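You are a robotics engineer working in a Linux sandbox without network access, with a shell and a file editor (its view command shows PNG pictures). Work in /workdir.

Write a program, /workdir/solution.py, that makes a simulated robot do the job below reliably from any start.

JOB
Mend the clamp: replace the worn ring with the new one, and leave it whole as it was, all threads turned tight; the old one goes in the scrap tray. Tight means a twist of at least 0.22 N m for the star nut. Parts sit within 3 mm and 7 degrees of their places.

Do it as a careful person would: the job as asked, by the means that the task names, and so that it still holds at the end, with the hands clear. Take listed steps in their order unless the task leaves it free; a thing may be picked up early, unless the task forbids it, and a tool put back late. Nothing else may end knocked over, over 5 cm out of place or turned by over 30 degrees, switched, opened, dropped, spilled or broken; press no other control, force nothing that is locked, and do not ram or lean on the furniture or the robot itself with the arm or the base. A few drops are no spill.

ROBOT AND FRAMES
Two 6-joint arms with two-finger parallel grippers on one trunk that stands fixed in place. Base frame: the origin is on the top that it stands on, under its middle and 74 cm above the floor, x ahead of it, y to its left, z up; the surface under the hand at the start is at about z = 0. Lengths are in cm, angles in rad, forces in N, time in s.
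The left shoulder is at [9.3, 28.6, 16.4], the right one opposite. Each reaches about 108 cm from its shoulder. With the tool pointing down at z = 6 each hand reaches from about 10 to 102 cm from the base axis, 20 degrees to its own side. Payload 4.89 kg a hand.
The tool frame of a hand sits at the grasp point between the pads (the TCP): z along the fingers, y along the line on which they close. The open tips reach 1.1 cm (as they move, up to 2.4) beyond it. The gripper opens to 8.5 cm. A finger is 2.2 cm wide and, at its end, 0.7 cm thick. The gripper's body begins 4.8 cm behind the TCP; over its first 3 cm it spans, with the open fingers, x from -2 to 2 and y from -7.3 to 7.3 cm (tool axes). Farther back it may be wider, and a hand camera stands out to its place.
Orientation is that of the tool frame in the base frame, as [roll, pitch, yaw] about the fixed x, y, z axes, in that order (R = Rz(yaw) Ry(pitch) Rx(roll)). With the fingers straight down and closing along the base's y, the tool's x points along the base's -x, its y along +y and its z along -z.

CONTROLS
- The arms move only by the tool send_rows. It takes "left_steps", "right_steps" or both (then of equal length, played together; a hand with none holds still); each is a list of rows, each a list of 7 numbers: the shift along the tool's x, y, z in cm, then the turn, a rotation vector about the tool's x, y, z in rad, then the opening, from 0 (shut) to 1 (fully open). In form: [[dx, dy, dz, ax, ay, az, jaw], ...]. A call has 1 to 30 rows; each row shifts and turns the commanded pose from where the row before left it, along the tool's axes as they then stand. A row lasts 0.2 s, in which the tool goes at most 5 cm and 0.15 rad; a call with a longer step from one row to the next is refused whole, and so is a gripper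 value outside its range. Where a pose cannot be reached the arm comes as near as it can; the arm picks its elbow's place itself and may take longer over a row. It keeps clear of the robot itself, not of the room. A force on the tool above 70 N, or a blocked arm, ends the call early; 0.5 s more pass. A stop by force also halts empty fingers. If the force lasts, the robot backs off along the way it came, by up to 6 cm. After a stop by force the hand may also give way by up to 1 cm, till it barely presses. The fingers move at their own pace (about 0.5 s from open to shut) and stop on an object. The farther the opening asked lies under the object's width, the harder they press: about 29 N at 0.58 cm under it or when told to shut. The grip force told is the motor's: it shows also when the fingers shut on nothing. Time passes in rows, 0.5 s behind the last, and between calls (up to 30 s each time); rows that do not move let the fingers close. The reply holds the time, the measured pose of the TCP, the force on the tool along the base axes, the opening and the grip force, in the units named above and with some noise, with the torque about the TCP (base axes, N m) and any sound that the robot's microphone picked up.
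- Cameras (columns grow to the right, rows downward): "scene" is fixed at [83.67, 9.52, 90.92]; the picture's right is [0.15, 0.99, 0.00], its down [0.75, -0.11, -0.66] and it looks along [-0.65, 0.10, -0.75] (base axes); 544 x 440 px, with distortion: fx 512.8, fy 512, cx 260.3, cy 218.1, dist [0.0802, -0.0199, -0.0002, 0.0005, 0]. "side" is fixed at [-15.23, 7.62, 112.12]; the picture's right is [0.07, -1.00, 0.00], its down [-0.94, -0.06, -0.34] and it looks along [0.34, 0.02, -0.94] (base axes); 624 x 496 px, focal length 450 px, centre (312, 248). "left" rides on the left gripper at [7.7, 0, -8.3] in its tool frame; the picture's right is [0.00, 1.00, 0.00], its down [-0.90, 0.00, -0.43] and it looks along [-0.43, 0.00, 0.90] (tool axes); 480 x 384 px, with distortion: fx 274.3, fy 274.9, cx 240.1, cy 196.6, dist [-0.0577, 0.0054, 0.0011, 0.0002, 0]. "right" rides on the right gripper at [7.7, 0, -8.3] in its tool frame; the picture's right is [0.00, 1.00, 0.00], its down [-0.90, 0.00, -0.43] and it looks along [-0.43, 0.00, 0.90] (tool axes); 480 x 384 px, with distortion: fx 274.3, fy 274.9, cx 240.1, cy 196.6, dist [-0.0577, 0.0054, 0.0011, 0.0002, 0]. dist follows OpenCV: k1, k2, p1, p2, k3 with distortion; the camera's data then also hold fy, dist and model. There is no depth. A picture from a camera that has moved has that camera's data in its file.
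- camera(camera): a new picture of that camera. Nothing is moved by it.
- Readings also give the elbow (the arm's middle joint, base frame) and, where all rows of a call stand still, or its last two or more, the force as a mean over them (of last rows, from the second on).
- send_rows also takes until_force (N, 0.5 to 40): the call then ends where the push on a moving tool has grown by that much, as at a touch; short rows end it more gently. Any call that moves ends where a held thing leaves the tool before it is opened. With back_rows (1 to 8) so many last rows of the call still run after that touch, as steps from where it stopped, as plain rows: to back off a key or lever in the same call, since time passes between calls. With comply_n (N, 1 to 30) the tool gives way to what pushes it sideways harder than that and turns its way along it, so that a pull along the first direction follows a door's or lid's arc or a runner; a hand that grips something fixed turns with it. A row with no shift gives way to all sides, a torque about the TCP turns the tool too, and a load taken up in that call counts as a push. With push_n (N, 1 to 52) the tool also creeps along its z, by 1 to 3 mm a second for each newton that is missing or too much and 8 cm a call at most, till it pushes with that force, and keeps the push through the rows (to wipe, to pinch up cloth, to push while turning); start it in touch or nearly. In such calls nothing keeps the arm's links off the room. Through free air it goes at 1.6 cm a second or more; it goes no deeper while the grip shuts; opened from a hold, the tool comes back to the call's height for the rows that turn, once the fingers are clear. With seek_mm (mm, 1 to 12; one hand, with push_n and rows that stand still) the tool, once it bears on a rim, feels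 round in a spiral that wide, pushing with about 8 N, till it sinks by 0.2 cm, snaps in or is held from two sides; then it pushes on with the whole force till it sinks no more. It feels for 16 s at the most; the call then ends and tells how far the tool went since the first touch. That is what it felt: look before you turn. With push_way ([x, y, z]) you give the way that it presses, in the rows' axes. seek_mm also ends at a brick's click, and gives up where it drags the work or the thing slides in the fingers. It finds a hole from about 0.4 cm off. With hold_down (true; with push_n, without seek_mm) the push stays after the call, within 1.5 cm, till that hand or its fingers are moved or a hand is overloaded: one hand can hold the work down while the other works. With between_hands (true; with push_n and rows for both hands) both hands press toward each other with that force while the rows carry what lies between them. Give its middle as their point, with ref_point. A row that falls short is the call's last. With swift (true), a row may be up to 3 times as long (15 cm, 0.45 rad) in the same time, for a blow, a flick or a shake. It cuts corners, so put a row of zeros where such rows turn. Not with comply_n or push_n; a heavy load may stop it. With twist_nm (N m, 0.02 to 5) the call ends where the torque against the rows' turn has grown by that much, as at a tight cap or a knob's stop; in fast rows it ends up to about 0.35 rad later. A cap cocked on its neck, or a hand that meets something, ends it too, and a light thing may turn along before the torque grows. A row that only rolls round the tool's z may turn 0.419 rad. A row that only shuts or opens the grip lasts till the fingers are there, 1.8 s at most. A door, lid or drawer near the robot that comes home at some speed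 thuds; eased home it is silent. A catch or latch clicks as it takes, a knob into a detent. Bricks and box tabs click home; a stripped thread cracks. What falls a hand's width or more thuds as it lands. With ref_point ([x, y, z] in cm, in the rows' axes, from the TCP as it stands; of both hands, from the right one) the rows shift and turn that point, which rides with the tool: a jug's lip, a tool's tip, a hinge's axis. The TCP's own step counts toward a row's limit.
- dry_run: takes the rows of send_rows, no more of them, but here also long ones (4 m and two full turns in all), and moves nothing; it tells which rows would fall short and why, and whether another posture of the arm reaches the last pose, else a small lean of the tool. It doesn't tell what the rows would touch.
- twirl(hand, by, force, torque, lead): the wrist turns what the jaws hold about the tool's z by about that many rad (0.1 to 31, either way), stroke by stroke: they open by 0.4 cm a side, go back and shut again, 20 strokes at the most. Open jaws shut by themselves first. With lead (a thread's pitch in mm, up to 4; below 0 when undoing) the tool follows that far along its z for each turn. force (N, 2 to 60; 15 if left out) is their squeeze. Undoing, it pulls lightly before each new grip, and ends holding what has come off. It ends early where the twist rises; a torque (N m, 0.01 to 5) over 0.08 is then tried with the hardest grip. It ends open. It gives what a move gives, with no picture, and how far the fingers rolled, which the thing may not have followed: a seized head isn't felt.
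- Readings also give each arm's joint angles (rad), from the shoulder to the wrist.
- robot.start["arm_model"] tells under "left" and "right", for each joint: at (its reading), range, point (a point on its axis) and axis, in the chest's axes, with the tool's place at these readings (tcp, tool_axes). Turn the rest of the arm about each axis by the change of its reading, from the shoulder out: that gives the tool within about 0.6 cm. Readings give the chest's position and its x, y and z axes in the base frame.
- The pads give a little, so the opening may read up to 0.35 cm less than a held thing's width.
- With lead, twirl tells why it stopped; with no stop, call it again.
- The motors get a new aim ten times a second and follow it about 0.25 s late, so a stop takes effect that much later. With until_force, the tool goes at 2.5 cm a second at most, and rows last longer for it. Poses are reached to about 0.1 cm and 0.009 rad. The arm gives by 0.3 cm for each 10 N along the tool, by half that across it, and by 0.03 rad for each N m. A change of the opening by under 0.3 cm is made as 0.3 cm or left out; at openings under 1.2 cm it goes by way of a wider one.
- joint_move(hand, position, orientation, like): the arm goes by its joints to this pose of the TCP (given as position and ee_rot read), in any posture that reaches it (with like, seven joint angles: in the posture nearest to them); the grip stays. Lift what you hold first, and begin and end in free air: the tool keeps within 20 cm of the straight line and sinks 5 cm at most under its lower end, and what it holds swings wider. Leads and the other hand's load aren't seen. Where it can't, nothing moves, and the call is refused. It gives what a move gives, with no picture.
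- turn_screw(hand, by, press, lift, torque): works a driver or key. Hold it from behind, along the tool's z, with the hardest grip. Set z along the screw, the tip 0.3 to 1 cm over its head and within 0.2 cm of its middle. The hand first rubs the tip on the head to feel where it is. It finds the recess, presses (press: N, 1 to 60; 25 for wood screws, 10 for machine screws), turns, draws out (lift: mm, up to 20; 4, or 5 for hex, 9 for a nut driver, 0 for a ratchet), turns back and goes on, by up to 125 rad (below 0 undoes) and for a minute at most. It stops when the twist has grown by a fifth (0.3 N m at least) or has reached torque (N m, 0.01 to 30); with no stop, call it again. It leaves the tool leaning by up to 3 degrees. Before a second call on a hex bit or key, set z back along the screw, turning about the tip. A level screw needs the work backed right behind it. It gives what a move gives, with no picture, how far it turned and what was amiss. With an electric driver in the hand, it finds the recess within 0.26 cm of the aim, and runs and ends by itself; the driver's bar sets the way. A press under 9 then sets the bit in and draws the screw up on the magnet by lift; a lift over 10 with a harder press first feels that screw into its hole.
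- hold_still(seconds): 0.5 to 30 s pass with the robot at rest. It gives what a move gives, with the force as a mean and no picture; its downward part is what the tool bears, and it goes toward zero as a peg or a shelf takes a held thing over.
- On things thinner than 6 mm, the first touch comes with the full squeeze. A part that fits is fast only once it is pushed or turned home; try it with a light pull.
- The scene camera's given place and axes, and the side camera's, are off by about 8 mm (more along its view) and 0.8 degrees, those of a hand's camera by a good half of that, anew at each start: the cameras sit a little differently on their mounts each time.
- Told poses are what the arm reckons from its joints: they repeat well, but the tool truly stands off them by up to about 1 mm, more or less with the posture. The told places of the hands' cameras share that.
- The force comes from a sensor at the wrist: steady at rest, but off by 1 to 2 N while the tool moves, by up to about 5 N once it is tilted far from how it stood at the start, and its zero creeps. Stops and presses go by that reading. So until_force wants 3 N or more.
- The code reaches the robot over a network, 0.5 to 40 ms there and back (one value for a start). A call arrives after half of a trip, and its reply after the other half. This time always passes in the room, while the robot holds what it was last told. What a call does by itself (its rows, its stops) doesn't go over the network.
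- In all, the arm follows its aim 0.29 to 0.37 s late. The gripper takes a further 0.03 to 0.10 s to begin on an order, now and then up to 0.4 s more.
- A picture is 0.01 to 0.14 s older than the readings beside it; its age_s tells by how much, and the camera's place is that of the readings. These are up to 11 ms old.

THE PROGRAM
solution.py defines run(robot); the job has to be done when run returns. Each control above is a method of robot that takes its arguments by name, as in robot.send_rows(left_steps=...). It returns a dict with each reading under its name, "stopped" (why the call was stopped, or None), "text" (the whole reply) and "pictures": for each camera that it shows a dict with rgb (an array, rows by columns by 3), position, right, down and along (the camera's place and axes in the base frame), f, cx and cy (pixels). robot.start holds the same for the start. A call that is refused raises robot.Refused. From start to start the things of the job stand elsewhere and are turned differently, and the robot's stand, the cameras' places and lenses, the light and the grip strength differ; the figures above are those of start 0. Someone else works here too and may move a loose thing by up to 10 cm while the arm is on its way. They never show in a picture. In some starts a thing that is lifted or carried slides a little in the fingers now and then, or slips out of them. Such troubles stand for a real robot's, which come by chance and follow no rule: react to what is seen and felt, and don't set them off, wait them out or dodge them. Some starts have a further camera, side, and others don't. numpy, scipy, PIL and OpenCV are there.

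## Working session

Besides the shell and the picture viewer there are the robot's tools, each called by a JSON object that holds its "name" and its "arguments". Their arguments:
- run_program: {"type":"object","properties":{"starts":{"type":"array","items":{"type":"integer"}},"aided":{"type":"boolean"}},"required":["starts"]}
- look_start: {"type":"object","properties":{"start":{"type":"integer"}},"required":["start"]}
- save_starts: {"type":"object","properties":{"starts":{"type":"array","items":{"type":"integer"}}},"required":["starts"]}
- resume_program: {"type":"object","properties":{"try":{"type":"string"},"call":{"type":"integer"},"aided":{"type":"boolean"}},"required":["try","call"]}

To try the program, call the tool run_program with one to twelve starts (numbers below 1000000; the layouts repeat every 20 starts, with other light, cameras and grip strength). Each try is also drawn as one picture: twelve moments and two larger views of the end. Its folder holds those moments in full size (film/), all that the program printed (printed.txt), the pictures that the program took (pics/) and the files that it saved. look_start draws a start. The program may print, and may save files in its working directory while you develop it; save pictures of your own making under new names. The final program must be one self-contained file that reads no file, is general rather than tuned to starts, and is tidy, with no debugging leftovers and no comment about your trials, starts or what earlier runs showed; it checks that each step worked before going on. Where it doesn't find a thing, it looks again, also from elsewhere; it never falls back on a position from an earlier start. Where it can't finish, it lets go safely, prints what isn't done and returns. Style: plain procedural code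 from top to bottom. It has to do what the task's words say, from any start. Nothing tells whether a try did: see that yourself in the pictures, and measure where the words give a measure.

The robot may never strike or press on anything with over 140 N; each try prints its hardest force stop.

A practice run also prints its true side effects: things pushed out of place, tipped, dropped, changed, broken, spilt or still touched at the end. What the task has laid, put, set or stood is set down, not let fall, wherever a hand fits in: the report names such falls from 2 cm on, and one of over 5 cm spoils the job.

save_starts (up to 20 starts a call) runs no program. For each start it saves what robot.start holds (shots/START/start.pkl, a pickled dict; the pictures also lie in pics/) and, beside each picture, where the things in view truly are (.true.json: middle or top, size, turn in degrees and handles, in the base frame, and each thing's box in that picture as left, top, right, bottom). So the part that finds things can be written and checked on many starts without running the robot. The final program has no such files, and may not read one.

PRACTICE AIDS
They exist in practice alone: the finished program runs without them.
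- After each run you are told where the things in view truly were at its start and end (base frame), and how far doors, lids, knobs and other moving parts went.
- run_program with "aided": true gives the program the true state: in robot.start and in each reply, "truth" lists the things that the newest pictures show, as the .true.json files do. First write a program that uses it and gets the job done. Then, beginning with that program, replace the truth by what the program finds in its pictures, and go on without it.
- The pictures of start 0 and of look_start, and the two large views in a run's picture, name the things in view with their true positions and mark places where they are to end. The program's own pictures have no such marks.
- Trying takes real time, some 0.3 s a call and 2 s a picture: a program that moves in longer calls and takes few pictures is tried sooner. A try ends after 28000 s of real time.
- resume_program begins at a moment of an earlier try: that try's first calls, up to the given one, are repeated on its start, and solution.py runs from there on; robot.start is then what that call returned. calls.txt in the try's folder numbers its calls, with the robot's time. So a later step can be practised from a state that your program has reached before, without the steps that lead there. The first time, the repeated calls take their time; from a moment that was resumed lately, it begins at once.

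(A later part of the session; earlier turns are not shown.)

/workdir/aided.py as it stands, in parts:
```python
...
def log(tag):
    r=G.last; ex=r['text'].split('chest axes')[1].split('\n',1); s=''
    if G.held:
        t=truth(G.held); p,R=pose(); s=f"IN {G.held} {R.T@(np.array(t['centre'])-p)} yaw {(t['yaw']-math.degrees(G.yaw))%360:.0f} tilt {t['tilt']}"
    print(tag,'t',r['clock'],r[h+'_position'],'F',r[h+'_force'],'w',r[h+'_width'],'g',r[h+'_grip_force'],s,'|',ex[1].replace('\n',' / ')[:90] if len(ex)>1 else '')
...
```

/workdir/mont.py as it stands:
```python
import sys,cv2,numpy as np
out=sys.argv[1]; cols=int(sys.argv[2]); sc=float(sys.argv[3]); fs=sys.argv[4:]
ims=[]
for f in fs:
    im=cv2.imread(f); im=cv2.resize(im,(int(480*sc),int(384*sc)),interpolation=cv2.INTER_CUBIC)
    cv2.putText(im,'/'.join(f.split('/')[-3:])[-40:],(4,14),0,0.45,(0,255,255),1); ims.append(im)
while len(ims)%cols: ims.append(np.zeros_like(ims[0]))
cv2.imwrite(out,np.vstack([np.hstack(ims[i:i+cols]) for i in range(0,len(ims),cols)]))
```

```bash
cd /workdir && ls runs && ls runs/014_start1 && cat runs/014_start1/printed.txt | head -150
```

```text
002_start0
003_start0
004_start0
005_start0
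006_start0
007_start0
008_start0
009_start0
010_start0
011_start0
012_start0
013_start0
014_start1
014_start4
014_start5
014_start6
calls.txt
film
film.png
log.pkl
pics
printed.txt
solution.py
spots [array([27., 10.]), array([ 16., -11.]), array([16., 10.]), array([32., 20.])]
go t 1.2 [55.99, 3.52, 37.97] F [0.7, -0.2, -0.4] w 8.51 g 0.0  | 
go t 3.7 [29.89, 8.08, 35.92] F [0.6, 0.4, 0.3] w 8.51 g 0.0  | 
go t 5.4 [21.98, -4.03, 36.06] F [0.4, 0.7, 0.9] w 8.51 g 0.0  | 
go t 7.5 [24.04, 16.03, 36.09] F [0.3, 0.6, 0.2] w 8.51 g 0.1  | 
go t 9.5 [27.48, -2.04, 25.95] F [-0.5, 0.5, 0.6] w 8.51 g 0.0  | 
go t 10.8 [27.52, -1.94, 19.05] F [0.1, 0.3, 0.9] w 8.51 g 0.0  | 
go t 13.5 [27.54, -1.95, 19.02] F [0.6, 0.4, 0.4] w 8.51 g 0.1  | 
go t 18.8 [27.54, -1.96, 19.0] F [0.8, 0.8, 0.2] w 8.51 g 0.1  | 
go t 21.7 [27.55, -1.97, 19.04] F [0.7, 0.4, 0.7] w 8.51 g 0.0  | 
go t 24.5 [27.54, -1.96, 19.01] F [0.3, 0.7, 0.5] w 5.63 g 0.1  | 
go t 26.8 [27.54, -1.99, 15.0] F [0.3, 0.6, 0.9] w 5.63 g 0.0  | 
twirl t 94.2 [27.52, -1.97, 15.39] F [0.8, 0.9, 0.4] w 5.44 g 0.1  | fingers rolled: -15.882 / strokes: 6
go t 95.0 [27.53, -1.97, 15.39] F [1.0, 0.4, 0.0] w 5.44 g 0.2  | 
twirl t 172.4 [27.53, -1.97, 15.83] F [0.7, 1.2, 0.8] w 5.44 g 0.0  | fingers rolled: -15.708 / strokes: 6
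go t 173.2 [27.53, -1.97, 15.83] F [0.7, 1.2, 0.9] w 5.44 g 0.1  | 
twirl t 205.1 [27.52, -2.0, 16.43] F [1.3, -0.1, -0.1] w 3.73 g 33.6  | fingers rolled: -6.283 / strokes: 3 / stopped: it has come off its thread and is still hel
go t 206.4 [27.51, -1.98, 18.49] F [1.3, 0.6, -0.2] w 3.73 g 33.6 IN star nut [0.03 0.02 1.79] yaw 180 tilt 0 | 
go t 207.2 [27.51, -1.97, 18.48] F [1.3, 0.7, -0.2] w 3.73 g 33.1 IN star nut [0.04 0.02 1.78] yaw 180 tilt 0 | 
go t 213.1 [16.01, -11.05, 17.46] F [1.7, 1.3, 0.4] w 3.67 g 32.6 IN star nut [-0.04 -0.01  1.66] yaw 173 tilt 0 | 
go t 214.8 [16.09, -11.11, 4.15] F [0.4, 1.1, 0.5] w 3.67 g 32.4 IN star nut [ 0.02 -0.09  1.65] yaw 173 tilt 0 | 
go t 216.7 [16.09, -11.07, 2.86] F [-0.2, 0.8, 1.7] w 3.67 g 32.4 IN star nut [-0.02  0.01  1.66] yaw 173 tilt 0 | stopped in row 7 (left hand): the force on the tool changed by as much as was asked; the c
go t 217.8 [16.09, -11.07, 2.86] F [0.3, 1.1, 0.8] w 6.05 g 0.0  | 
go t 218.8 [15.96, -10.96, 7.54] F [1.0, 0.8, 0.2] w 6.05 g 0.1  | 
go t 220.3 [15.91, -10.88, 17.99] F [0.9, 0.9, 0.0] w 6.05 g 0.1  | 
go t 221.9 [27.49, -4.47, 17.95] F [0.3, 0.4, 0.7] w 5.04 g 0.0  | 
go t 224.7 [27.54, -4.5, 12.86] F [1.4, 0.9, 1.4] w 5.04 g 0.0  | 
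go t 226.3 [27.54, -4.51, 12.88] F [1.4, 0.3, 1.0] w 2.59 g 33.9  | 
go t 229.0 [27.48, -4.43, 17.47] F [1.7, 0.8, -2.9] w 2.59 g 33.0 IN clamp arm [-1.07  0.02  0.97] yaw 0 tilt 1 | 
go t 229.8 [27.48, -4.42, 17.45] F [1.6, 0.9, -2.8] w 2.59 g 33.9 IN clamp arm [-1.08  0.02  1.05] yaw 0 tilt 1 | 
go t 231.5 [27.03, 10.0, 17.41] F [0.7, 0.0, -2.5] w 2.59 g 33.9 IN clamp arm [-1.19 -0.02  1.12] yaw 0 tilt 4 | 
go t 233.2 [27.02, 9.95, 3.91] F [0.8, -0.1, 1.2] w 2.59 g 33.6 IN clamp arm [-1.14 -0.01  1.12] yaw 0 tilt 1 | 
go t 234.8 [27.01, 9.94, 2.99] F [0.9, 1.2, -0.9] w 2.59 g 33.3 IN clamp arm [-0.93 -0.01  0.9 ] yaw 0 tilt 7 | stopped in row 6 (left hand): the force on the tool changed by as much as was asked; the c
go t 235.9 [27.01, 9.92, 2.99] F [0.5, 0.4, 0.5] w 5.04 g 0.1  | 
go t 236.9 [26.99, 9.92, 7.5] F [1.0, 0.5, -0.3] w 5.04 g 0.1  | 
go t 238.4 [26.98, 9.98, 18.02] F [1.0, 0.4, -0.1] w 5.04 g 0.0  | 
go t 240.1 [27.55, -2.12, 17.85] F [0.5, 0.7, 0.9] w 7.36 g 0.1  | 
go t 244.2 [27.56, -2.02, 9.39] F [0.9, 0.3, 1.3] w 7.36 g 0.2  | 
go t 245.8 [27.52, -2.02, 9.41] F [0.9, 0.2, 1.3] w 5.24 g 33.6  | 
go t 246.9 [27.52, -2.02, 9.41] F [1.3, -0.5, -4.4] w 5.24 g 33.1 IN chip guard [ 0.02 -0.02  1.41] yaw 0 tilt 0 | 
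go t 248.0 [27.54, -2.03, 9.83] F [0.8, 0.0, -0.5] w 5.24 g 33.1 IN chip guard [ 0.03 -0.04  1.43] yaw 0 tilt 0 | heard: pop
go t 250.2 [27.51, -2.09, 17.54] F [0.5, 1.4, -0.7] w 5.24 g 33.5 IN chip guard [-0.01 -0.01  1.44] yaw 0 tilt 0 | 
go t 251.1 [27.51, -2.1, 17.53] F [0.7, 1.3, -0.8] w 5.24 g 33.7 IN chip guard [ 0.   -0.01  1.43] yaw 0 tilt 0 | 
go t 252.9 [15.97, 9.94, 17.57] F [1.4, 0.5, -0.5] w 5.2 g 32.0 IN chip guard [-0.04 -0.07  1.37] yaw 354 tilt 0 | 
go t 254.6 [16.05, 10.13, 3.63] F [1.0, 1.2, 1.1] w 5.2 g 32.2 IN chip guard [-0.03 -0.05  1.43] yaw 354 tilt 0 | 
go t 256.5 [16.05, 10.08, 2.33] F [1.2, 1.2, 1.5] w 5.2 g 33.1 IN chip guard [ 0.02 -0.05  1.33] yaw 353 tilt 0 | stopped in row 7 (left hand): the force on the tool changed by as much as was asked; the c
go t 257.5 [16.04, 10.08, 2.32] F [1.0, 1.2, 1.1] w 7.33 g 0.0  | 
go t 258.6 [15.94, 10.01, 7.55] F [1.3, 0.9, 0.0] w 7.33 g 0.0  | 
go t 260.1 [15.93, 10.02, 18.03] F [0.7, 1.1, -0.1] w 7.33 g 0.2  | 
go t 261.9 [27.55, -2.04, 17.96] F [0.0, 0.7, 0.7] w 5.99 g 0.1  | 
go t 265.8 [27.53, -2.11, 9.75] F [0.8, 0.9, 1.0] w 5.99 g 0.1  | 
go t 267.5 [27.54, -2.11, 9.79] F [0.8, -0.1, 1.0] w 3.6 g 33.6  | 
go t 269.8 [27.47, -1.98, 17.47] F [0.7, 0.8, 0.3] w 3.6 g 33.9 IN worn ring [0.09 0.03 2.07] yaw 0 tilt 0 | 
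go t 270.6 [27.47, -1.98, 17.45] F [0.6, 1.0, 0.2] w 3.6 g 33.3 IN worn ring [0.09 0.03 2.15] yaw 0 tilt 0 | 
go t 273.1 [26.47, -26.02, 17.57] F [0.2, 0.9, 1.1] w 3.6 g 33.5 IN worn ring [0.12 0.03 2.17] yaw 0 tilt 0 | 
go t 274.7 [26.5, -25.98, 4.36] F [1.2, 0.4, 0.4] w 3.6 g 33.1 IN worn ring [ 0.09 -0.1   2.16] yaw 0 tilt 0 | 
go t 276.6 [26.49, -25.98, 3.23] F [0.6, 0.6, 1.1] w 3.6 g 34.0 IN worn ring [ 0.08 -0.09  2.13] yaw 0 tilt 0 | stopped in row 6 (left hand): the force on the tool changed by as much as was asked; the c
go t 277.6 [26.49, -25.98, 3.22] F [0.7, 0.6, 0.7] w 5.0 g 0.1  | 
go t 278.7 [26.53, -25.97, 7.52] F [1.8, 0.9, -0.1] w 5.0 g 0.1  | 
go t 280.1 [26.53, -25.99, 17.99] F [0.8, 0.7, 0.2] w 5.0 g 0.1  | 
PICK {'name': 'new ring', 'centre': [16.9, -0.5, 0.7], 'size': [3.6, 3.6, 1.4], 'yaw': 6.0, 'tilt': 0, 'foot_top_z': [0.0, 1.4]}
go t 281.0 [26.53, -26.0, 17.96] F [0.9, 0.8, -0.3] w 5.0 g 0.1  | 
go t 283.6 [16.83, -0.48, 17.93] F [0.9, 0.0, 1.0] w 5.99 g 0.1  | 
go t 285.1 [16.9, -0.49, 7.67] F [1.3, 0.7, 0.5] w 5.99 g 0.1  | 
go t 287.8 [16.94, -0.45, 2.82] F [1.5, 0.3, 1.5] w 5.99 g 0.0  | 
go t 289.1 [16.94, -0.46, 2.83] F [1.5, 0.0, 1.6] w 3.56 g 34.0  | 
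go t 290.8 [16.96, -0.47, 17.48] F [0.4, 1.3, -0.1] w 3.56 g 33.6 IN new ring [-0.03 -0.06  2.08] yaw 96 tilt 0 | 
go t 292.2 [27.49, -2.01, 17.94] F [0.5, 0.7, 0.7] w 3.56 g 33.8 IN new ring [-0.09  0.01  2.04] yaw 96 tilt 0 | 
go t 293.1 [27.43, -1.88, 16.8] F [1.0, 0.8, 1.2] w 3.56 g 34.0 IN new ring [-0.12 -0.03  2.1 ] yaw 96 tilt 0 | 
go t 298.9 [27.51, -1.94, 9.81] F [1.6, 0.4, 1.4] w 3.56 g 34.1 IN new ring [-0.06 -0.01  2.11] yaw 96 tilt 0 | stopped in row 26 (left hand): the force on the tool changed by as much as was asked; the 
go t 300.0 [27.51, -1.94, 9.8] F [1.2, 0.5, 0.7] w 6.08 g 0.1  | 
go t 302.2 [27.47, -1.9, 17.5] F [1.6, 1.0, -0.4] w 6.08 g 0.0  | 
PICK {'name': 'chip guard', 'centre': [16.0, 10.1, 1.0], 'size': [5.2, 5.2, 1.9], 'yaw': -97.0, 'tilt': 0, 'foot_top_z': [0.0, 1.9]}
go t 303.1 [27.44, -1.89, 18.0] F [1.1, 0.4, -0.2] w 6.08 g 0.0  | 
go t 305.0 [15.92, 10.06, 17.95] F [1.5, 0.5, 0.6] w 7.36 g 0.0  | 
go t 306.4 [16.02, 10.02, 7.37] F [0.9, 0.9, 1.4] w 7.36 g 0.1  | 
go t 309.1 [15.99, 10.1, 2.41] F [1.3, 0.9, 0.9] w 7.36 g 0.0  | 
go t 310.8 [15.99, 10.1, 2.43] F [1.4, 0.6, 1.1] w 5.2 g 33.8  | 
go t 312.7 [15.97, 10.1, 17.47] F [0.6, 0.8, 0.0] w 5.2 g 33.6 IN chip guard [ 0.   -0.07  1.47] yaw 353 tilt 0 | 
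go t 314.6 [27.56, -2.02, 18.01] F [1.4, 1.2, -0.5] w 5.2 g 34.0 IN chip guard [ 0.02 -0.06  1.51] yaw 353 tilt 0 | 
go t 315.4 [27.57, -1.95, 16.81] F [0.3, 0.9, 0.1] w 5.2 g 34.0 IN chip guard [-0.05 -0.07  1.51] yaw 353 tilt 0 | 
go t 321.4 [27.57, -2.02, 9.59] F [-0.1, 1.4, 1.8] w 5.2 g 33.6 IN chip guard [ 0.02 -0.07  1.49] yaw 353 tilt 0 | stopped in row 27 (left hand): the force on the tool changed by as much as was asked; the 
go t 322.9 [27.57, -2.02, 9.59] F [0.6, 1.1, 0.8] w 7.27 g 0.0  | 
go t 325.1 [27.59, -1.98, 17.53] F [0.5, 1.1, 0.4] w 7.33 g 0.0  | 
go t 326.2 [27.53, -1.95, 12.97] F [1.3, 0.6, 1.2] w 2.81 g 0.0  | 
go t 328.2 [27.51, -1.97, 11.44] F [0.7, 0.8, 2.2] w 2.81 g 0.3  | stopped in row 7 (left hand): the force on the tool changed by as much as was asked; the c
go t 330.3 [27.53, -1.95, 11.31] F [-2.3, 6.6, 22.6] w 2.92 g 2.4  | heard: snap
SHORT [27.51 -1.97 10.54]
go t 331.1 [27.49, -2.02, 11.22] F [0.4, 0.7, 1.8] w 4.0 g 0.0  | 
SHORT [27.5 -2.  12. ]
go t 332.4 [27.46, -1.96, 17.98] F [0.6, 0.7, 0.1] w 4.0 g 0.1  | 
PICK {'name': 'clamp arm', 'centre': [27.0, 9.0, 2.1], 'size': [10.1, 2.6, 3.0], 'yaw': -90.0, 'tilt': 7, 'foot_top_z': [0.0, 4.3]}
go t 333.2 [27.47, -1.98, 17.97] F [0.7, 0.5, 0.1] w 4.0 g 0.0  | 
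go t 334.9 [27.01, 10.13, 18.01] F [1.3, 0.0, 0.2] w 5.0 g 0.2  | 
go t 336.3 [27.09, 10.07, 7.63] F [0.7, 1.1, 1.0] w 5.0 g 0.1  | 
go t 339.1 [27.0, 10.09, 2.56] F [1.4, 0.6, 1.6] w 5.0 g 0.1  | 
go t 340.3 [26.99, 10.09, 2.57] F [0.7, 1.3, 1.8] w 2.59 g 33.6  | 
go t 342.0 [26.9, 10.13, 17.45] F [0.5, 0.6, -3.3] w 2.59 g 33.9 IN clamp arm [-1.13 -0.01  0.45] yaw 0 tilt 7 | 
go t 343.6 [27.46, -4.56, 17.92] F [0.9, 1.4, -2.4] w 2.59 g 33.7 IN clamp arm [-1.04 -0.07  0.42] yaw 0 tilt 7 | 
go t 344.5 [27.6, -4.53, 16.81] F [0.7, 0.8, -2.2] w 2.59 g 33.6 IN clamp arm [-1.07 -0.01  0.51] yaw 0 tilt 7 | 
go t 347.2 [27.6, -4.5, 14.44] F [1.0, 0.4, -2.4] w 2.59 g 33.6 IN clamp arm [-1.2  -0.01  0.54] yaw 0 tilt 4 | stopped in row 11 (left hand): the force on the tool changed by as much as was asked; the 
seek t 351.7 [27.58, -4.27, 12.56] F [1.3, 0.3, -0.9] w 2.59 g 33.6 IN clamp arm [-1.32 -0.08  0.68] yaw 360 tilt 1 | stopped in row 1 (left hand): it sank and bears again, or is held from two sides; the comm
go t 353.2 [27.57, -4.27, 12.56] F [1.2, 0.7, 0.6] w 5.04 g 0.2  | 
go t 354.9 [27.54, -4.24, 17.54] F [1.1, 0.7, -0.2] w 5.04 g 0.1  | 
PICK {'name': 'star nut', 'centre': [16.1, -11.1, 1.2], 'size': [3.7, 3.7, 2.4], 'yaw': 83.0, 'tilt': 0, 'foot_top_z': [0.0, 2.4]}
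go t 355.8 [27.54, -4.26, 18.06] F [0.8, 1.1, -0.5] w 5.04 g 0.1  | 
go t 357.4 [16.11, -11.18, 17.88] F [0.9, 0.6, 0.3] w 6.05 g 0.1  | 
go t 358.9 [16.18, -11.0, 7.87] F [0.9, 0.7, 1.4] w 6.05 g 0.0  | 
go t 361.6 [16.13, -11.06, 2.87] F [0.8, 0.6, 0.1] w 6.05 g 0.1  | 
go t 362.9 [16.14, -11.06, 2.9] F [1.3, 0.7, 1.5] w 3.67 g 33.9  | 
go t 364.5 [16.04, -11.08, 17.48] F [0.8, 1.7, -0.6] w 3.67 g 33.4 IN star nut [-0.02 -0.04  1.68] yaw 172 tilt 1 | 
go t 366.2 [27.53, -2.02, 18.05] F [1.1, 0.1, -0.1] w 3.67 g 34.0 IN star nut [-0.08 -0.03  1.65] yaw 172 tilt 1 | 
go t 367.1 [27.53, -1.94, 16.87] F [0.6, 1.3, 0.5] w 3.67 g 33.6 IN star nut [-0.06 -0.03  1.67] yaw 172 tilt 1 | 
go t 368.8 [27.53, -1.96, 15.86] F [1.2, 0.8, 1.6] w 3.67 g 33.5 IN star nut [-0.04 -0.02  1.76] yaw 172 tilt 0 | stopped in row 6 (left hand): the force on the tool changed by as much as was asked; the c
seek t 373.4 [27.53, -1.96, 15.85] F [2.2, 0.4, 1.1] w 3.67 g 33.4 IN star nut [-0.04 -0.03  1.75] yaw 172 tilt 0 | stopped in row 1 (left hand): it sank and bears again, or is held from two sides; the comm
twirl t 390.1 [27.53, -1.98, 15.79] F [0.6, 1.6, 1.1] w 5.4 g 0.1  | fingers rolled: 3.002 / strokes: 3
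go t 391.1 [27.59, -1.98, 19.0] F [1.5, 1.2, -0.3] w 5.4 g 0.0  | 
```

```bash
cd /workdir && cat > dump.py <<'EOF'
import sys,pickle,cv2,os
for d in sys.argv[1:]:
    L=pickle.load(open(d+'/log.pkl','rb')); os.makedirs(d+'/im',exist_ok=True)
    for i,e in enumerate(L):
        cv2.imwrite(f"{d}/im/{i:02d}_{e['name'].replace(' ','')}.png",e['pic']['rgb'][:,:,::-1])
    print(d,len(L))
EOF
python dump.py runs/014_start*; ls runs/014_start1/im; python mont.py v/a.png 4 1 runs/014_start1/im/0[0-7]*.png runs/014_start4/im/0[0-7]*.png; grep -h "IN " runs/014_start{4,5,6}/printed.txt | awk '{for(i=1;i<=NF;i++) if($i=="IN"){s=""; for(j=i;j<=NF && $j!="|";j++) s=s" "$j; print $3,s}}' | head -170
```

```text
runs/014_start1 54
runs/014_start4 58
runs/014_start5 54
runs/014_start6 58
00_survey0.png
01_survey1.png
02_survey2.png
03_cal0.png
04_cal1.png
05_cal2.png
06_cal3.png
07_cal4.png
08_held_starnut.png
09_low_starnut.png
10_put_starnut.png
11_bare_arm.png
12_ref_arm.png
13_held_clamparm.png
14_low_clamparm.png
15_put_clamparm.png
16_bare_guard.png
17_ref_guard.png
18_held_chipguard.png
19_low_chipguard.png
20_put_chipguard.png
21_bare_worn.png
22_ref_worn.png
23_held_wornring.png
24_low_wornring.png
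25_put_wornring.png
26_far_newring.png
27_near_newring.png
28_open_newring.png
29_shut_newring.png
30_over_newring.png
31_in_newring.png
32_done_newring.png
33_far_chipguard.png
34_near_chipguard.png
35_open_chipguard.png
36_shut_chipguard.png
37_over_chipguard.png
38_in_chipguard.png
39_done_chipguard.png
40_far_clamparm.png
41_near_clamparm.png
42_open_clamparm.png
43_shut_clamparm.png
44_over_clamparm.png
45_in_clamparm.png
46_done_clamparm.png
47_far_starnut.png
48_near_starnut.png
49_open_starnut.png
50_shut_starnut.png
51_over_starnut.png
52_in_starnut.png
53_end.png
204.1  IN star nut [ 0.04 -0.05 1.84] yaw 181 tilt 0
204.9  IN star nut [ 0.02 -0.04 1.83] yaw 181 tilt 0
211.0  IN star nut [0. 0.04 1.9 ] yaw 180 tilt 0
212.6  IN star nut [-0.06 0.02 1.88] yaw 180 tilt 0
214.3  IN star nut [-0.05 0.04 1.89] yaw 180 tilt 0
225.7  IN clamp arm [-1.03 -0.01 1.15] yaw 0 tilt 1
226.5  IN clamp arm [-1.03 -0.02 1.13] yaw 0 tilt 1
228.0  IN clamp arm [-1.03 0.01 1.09] yaw 0 tilt 1
229.6  IN clamp arm [-1.06 0.03 1.11] yaw 0 tilt 1
231.3  IN clamp arm [-1.03 0.04 1.08] yaw 0 tilt 1
242.9  IN chip guard [0.05 0.03 1.38] yaw 0 tilt 0
243.9  IN chip guard [ 0.06 -0.01 1.39] yaw 0 tilt 0
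246.1  IN chip guard [0.06 0.05 1.45] yaw 0 tilt 0
246.9  IN chip guard [0.06 0.05 1.42] yaw 0 tilt 0
248.8  IN chip guard [ 0.03 -0.03 1.44] yaw 0 tilt 0
250.4  IN chip guard [ 0.08 -0.04 1.38] yaw 0 tilt 0
252.3  IN chip guard [ 0. -0.03 1.37] yaw 0 tilt 0
264.7  IN worn ring [0.13 0.04 2.07] yaw 0 tilt 0
265.5  IN worn ring [0.13 0.05 2.15] yaw 0 tilt 0
267.9  IN worn ring [0.13 0.03 2.12] yaw 0 tilt 0
269.5  IN worn ring [0.13 0.01 2.11] yaw 0 tilt 0
271.4  IN worn ring [0.14 0.01 2.1 ] yaw 0 tilt 0
286.8  IN new ring [-0.1 -0.07 2.16] yaw 160 tilt 0
288.2  IN new ring [-0.14 -0. 2.09] yaw 160 tilt 0
289.8  IN new ring [-0.15 0.04 2.16] yaw 160 tilt 0
291.6  IN new ring [-0.09 0.04 2.16] yaw 160 tilt 0
305.1  IN new ring [-0.12 0. 2.04] yaw 194 tilt 0
307.3  IN new ring [-0.12 0.05 2.09] yaw 195 tilt 0
308.2  IN new ring [-0.17 0.06 2.11] yaw 195 tilt 0
311.7  IN new ring [-0.19 0.05 2.08] yaw 195 tilt 0
316.0  IN new ring [-0.11 0.06 2.1 ] yaw 195 tilt 0
329.5  IN chip guard [-0.04 0.05 1.44] yaw 0 tilt 0
331.3  IN chip guard [-0.04 0.02 1.5 ] yaw 0 tilt 0
332.1  IN chip guard [-0.04 0.02 1.47] yaw 0 tilt 0
337.9  IN chip guard [0. 0.01 1.46] yaw 0 tilt 0
358.6  IN clamp arm [-1. -0.03 1.16] yaw 0 tilt 0
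360.0  IN clamp arm [-1.01 -0.03 1.14] yaw 0 tilt 0
360.8  IN clamp arm [-1.02 0.01 1.15] yaw 0 tilt 0
364.4  IN clamp arm [-1.04 0. 1.12] yaw 0 tilt 0
376.8  IN star nut [0.01 0.05 1.76] yaw 180 tilt 1
378.4  IN star nut [0.01 0. 1.7 ] yaw 180 tilt 1
379.2  IN star nut [-0.03 0.03 1.79] yaw 180 tilt 1
380.8  IN star nut [-0.02 0.02 1.78] yaw 180 tilt 0
386.0  IN star nut [-0.02 0.02 1.77] yaw 181 tilt 0
204.6  IN star nut [ 0.03 -0.01 1.79] yaw 179 tilt 1
205.5  IN star nut [ 0.02 -0. 1.85] yaw 179 tilt 1
211.3  IN star nut [0.01 0.06 1.81] yaw 180 tilt 1
213.2  IN star nut [-0.01 0.03 1.76] yaw 180 tilt 0
215.0  IN star nut [0.05 0. 1.81] yaw 180 tilt 0
226.8  IN clamp arm [-1.13 0.03 0.98] yaw 0 tilt 1
227.7  IN clamp arm [-1.12 0.03 0.96] yaw 0 tilt 1
229.1  IN clamp arm [-1.06 0.02 0.99] yaw 0 tilt 1
230.8  IN clamp arm [-1.12 -0.01 1. ] yaw 0 tilt 1
232.8  IN clamp arm [-1.07 -0. 1.02] yaw 0 tilt 0
244.6  IN chip guard [0.05 0.02 1.51] yaw 0 tilt 0
245.6  IN chip guard [0.05 0.05 1.5 ] yaw 0 tilt 0
246.7  IN chip guard [0.05 0.04 1.47] yaw 0 tilt 0
247.7  IN chip guard [0.03 0.03 1.48] yaw 0 tilt 0
248.8  IN chip guard [0.03 0.04 1.52] yaw 0 tilt 0
249.8  IN chip guard [0.03 0.04 1.53] yaw 0 tilt 0
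251.9  IN chip guard [-0. -0.01 1.52] yaw 0 tilt 0
252.7  IN chip guard [ 0.01 -0.01 1.5 ] yaw 0 tilt 0
254.6  IN chip guard [0.08 0.01 1.54] yaw 0 tilt 0
256.2  IN chip guard [0.11 0.01 1.52] yaw 0 tilt 0
258.1  IN chip guard [0.01 0.05 1.46] yaw 0 tilt 0
271.7  IN worn ring [0.01 0.01 2.09] yaw 0 tilt 0
272.6  IN worn ring [0.01 0.02 2.01] yaw 0 tilt 0
275.0  IN worn ring [0.03 0.01 2.01] yaw 0 tilt 0
275.9  IN worn ring [ 0.04 -0. 2.01] yaw 0 tilt 0
277.8  IN worn ring [ 0.04 -0. 2.02] yaw 0 tilt 0
292.4  IN new ring [-0.17 -0.04 2.09] yaw 178 tilt 0
294.7  IN new ring [-0.12 -0.02 2.03] yaw 179 tilt 0
295.5  IN new ring [-0.15 -0.01 2.04] yaw 178 tilt 0
301.4  IN new ring [-0.17 -0.02 2.05] yaw 178 tilt 0
314.9  IN chip guard [-0.01 0.04 1.47] yaw 0 tilt 0
316.7  IN chip guard [ 0.05 -0.02 1.49] yaw 0 tilt 0
317.6  IN chip guard [ 0.06 -0.03 1.47] yaw 0 tilt 0
323.4  IN chip guard [ 0.05 -0.02 1.44] yaw 0 tilt 0
343.8  IN clamp arm [-1.05 0.04 1.15] yaw 0 tilt 0
345.3  IN clamp arm [-1.03 -0.01 1.18] yaw 0 tilt 0
346.1  IN clamp arm [-1.04 -0. 1.14] yaw 0 tilt 0
348.7  IN clamp arm [-1.05 -0.01 1.16] yaw 0 tilt 0
355.1  IN clamp arm [-1.04 -0.02 1.16] yaw 0 tilt 0
368.2  IN star nut [0.03 0. 1.74] yaw 180 tilt 1
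369.7  IN star nut [-0.02 0. 1.72] yaw 180 tilt 1
370.5  IN star nut [-0.03 0.02 1.74] yaw 180 tilt 1
372.2  IN star nut [0.01 0.02 1.78] yaw 180 tilt 0
376.0  IN star nut [0. 0.01 1.78] yaw 180 tilt 0
204.6  IN star nut [0.01 0.02 1.93] yaw 180 tilt 0
205.4  IN star nut [0.01 0.02 1.92] yaw 180 tilt 0
211.9  IN star nut [0.05 0.02 1.86] yaw 171 tilt 0
213.6  IN star nut [ 0.04 -0.08 1.89] yaw 171 tilt 0
215.3  IN star nut [ 0.04 -0.05 1.89] yaw 171 tilt 0
227.6  IN clamp arm [-1.08 0.01 1.05] yaw 0 tilt 1
228.4  IN clamp arm [-1.07 0. 1.05] yaw 0 tilt 1
229.9  IN clamp arm [-1.09 -0.04 1. ] yaw 0 tilt 1
231.6  IN clamp arm [-1.11 -0.03 1.02] yaw 0 tilt 1
233.4  IN clamp arm [-1.07 -0.01 1.05] yaw 0 tilt 0
245.3  IN chip guard [-0.05 -0.02 1.48] yaw 0 tilt 0
246.4  IN chip guard [-0.03 0. 1.38] yaw 0 tilt 0
247.4  IN chip guard [-0.05 -0.04 1.49] yaw 0 tilt 0
248.5  IN chip guard [-0.04 -0.02 1.5 ] yaw 0 tilt 0
249.5  IN chip guard [-0.05 -0.02 1.49] yaw 0 tilt 0
250.6  IN chip guard [-0.06 -0.02 1.48] yaw 0 tilt 0
252.7  IN chip guard [-0.03 -0.03 1.47] yaw 0 tilt 0
253.5  IN chip guard [-0.03 -0.02 1.45] yaw 0 tilt 0
255.4  IN chip guard [ 0.01 -0.02 1.45] yaw 0 tilt 0
257.0  IN chip guard [-0.01 -0.03 1.44] yaw 0 tilt 0
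258.9  IN chip guard [-0.02 -0.01 1.41] yaw 0 tilt 0
272.6  IN worn ring [ 0.04 -0.01 2.16] yaw 0 tilt 0
273.5  IN worn ring [ 0.04 -0.01 2.13] yaw 0 tilt 0
275.8  IN worn ring [ 0.03 -0.08 2.15] yaw 0 tilt 0
277.4  IN worn ring [0.02 0.01 2.16] yaw 0 tilt 0
279.3  IN worn ring [ 0.03 -0.02 2.13] yaw 0 tilt 0
295.9  IN new ring [-0.38 -0.01 2.24] yaw 227 tilt 0
299.6  IN new ring [-0.27 -0.02 2.26] yaw 227 tilt 0
301.2  IN new ring [-0.31 -0.02 2.2 ] yaw 227 tilt 0
302.9  IN new ring [-0.31 -0.04 2.3 ] yaw 227 tilt 0
316.6  IN new ring [ 0.07 -0.04 2.07] yaw 261 tilt 0
319.0  IN new ring [-0.02 -0.08 2.11] yaw 261 tilt 0
319.9  IN new ring [0.05 0.01 2.12] yaw 261 tilt 0
325.7  IN new ring [ 0.01 -0.03 2.09] yaw 261 tilt 0
340.2  IN chip guard [0.01 0.03 1.47] yaw 0 tilt 0
342.0  IN chip guard [-0.04 -0. 1.46] yaw 0 tilt 0
342.9  IN chip guard [-0.03 -0.04 1.44] yaw 0 tilt 0
348.9  IN chip guard [ 0. -0.07 1.46] yaw 0 tilt 0
368.7  IN clamp arm [-1.06 -0.03 1.11] yaw 0 tilt 1
370.1  IN clamp arm [-1.06 -0.03 1.05] yaw 0 tilt 0
371.0  IN clamp arm [-1.03 -0.07 1.1 ] yaw 0 tilt 1
373.6  IN clamp arm [-1.07 -0.01 1.04] yaw 0 tilt 0
391.9  IN clamp arm [-1.03 -0.03 1.07] yaw 360 tilt 0
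404.9  IN star nut [-0.14 -0.05 1.78] yaw 171 tilt 1
406.6  IN star nut [-0.12 -0.01 1.79] yaw 171 tilt 1
407.4  IN star nut [-0.13 -0.06 1.8 ] yaw 171 tilt 1
409.0  IN star nut [-0.12 -0.03 1.78] yaw 171 tilt 0
412.8  IN star nut [-0.12 -0.03 1.78] yaw 171 tilt 0
```

View /workdir/v/a.png

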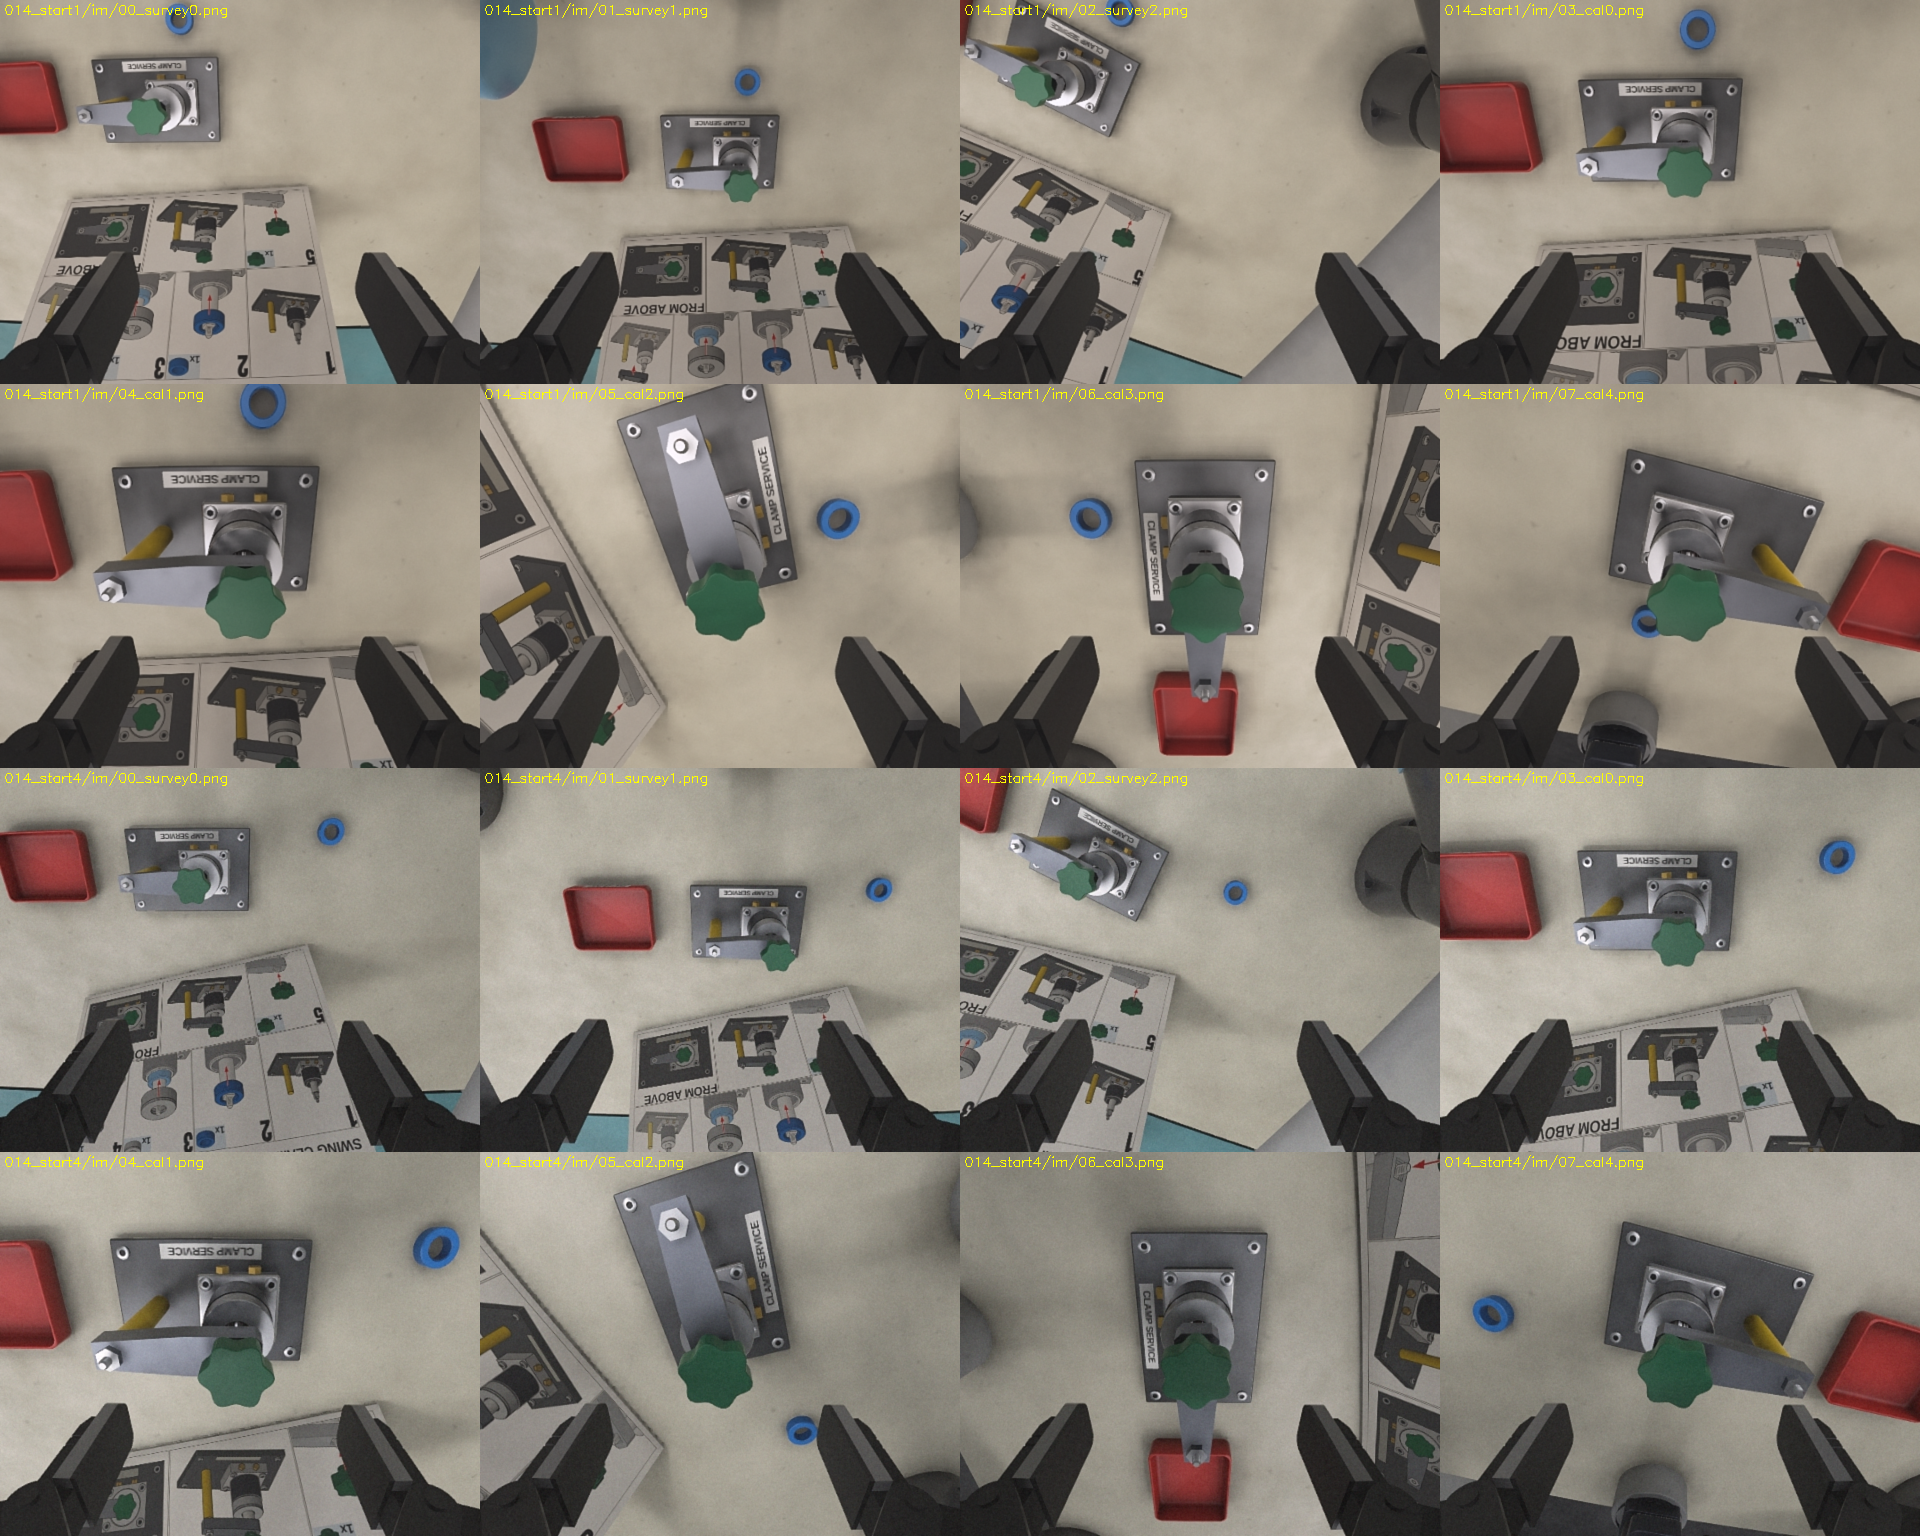

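```bash
cd /workdir && python mont.py v/a.png 5 0.8 $(ls runs/014_start4/im/*.png | sed -n 9,33p) && python mont.py v/b.png 5 0.8 $(ls runs/014_start4/im/*.png | sed -n 34,58p)
```

```text
(no output)
```

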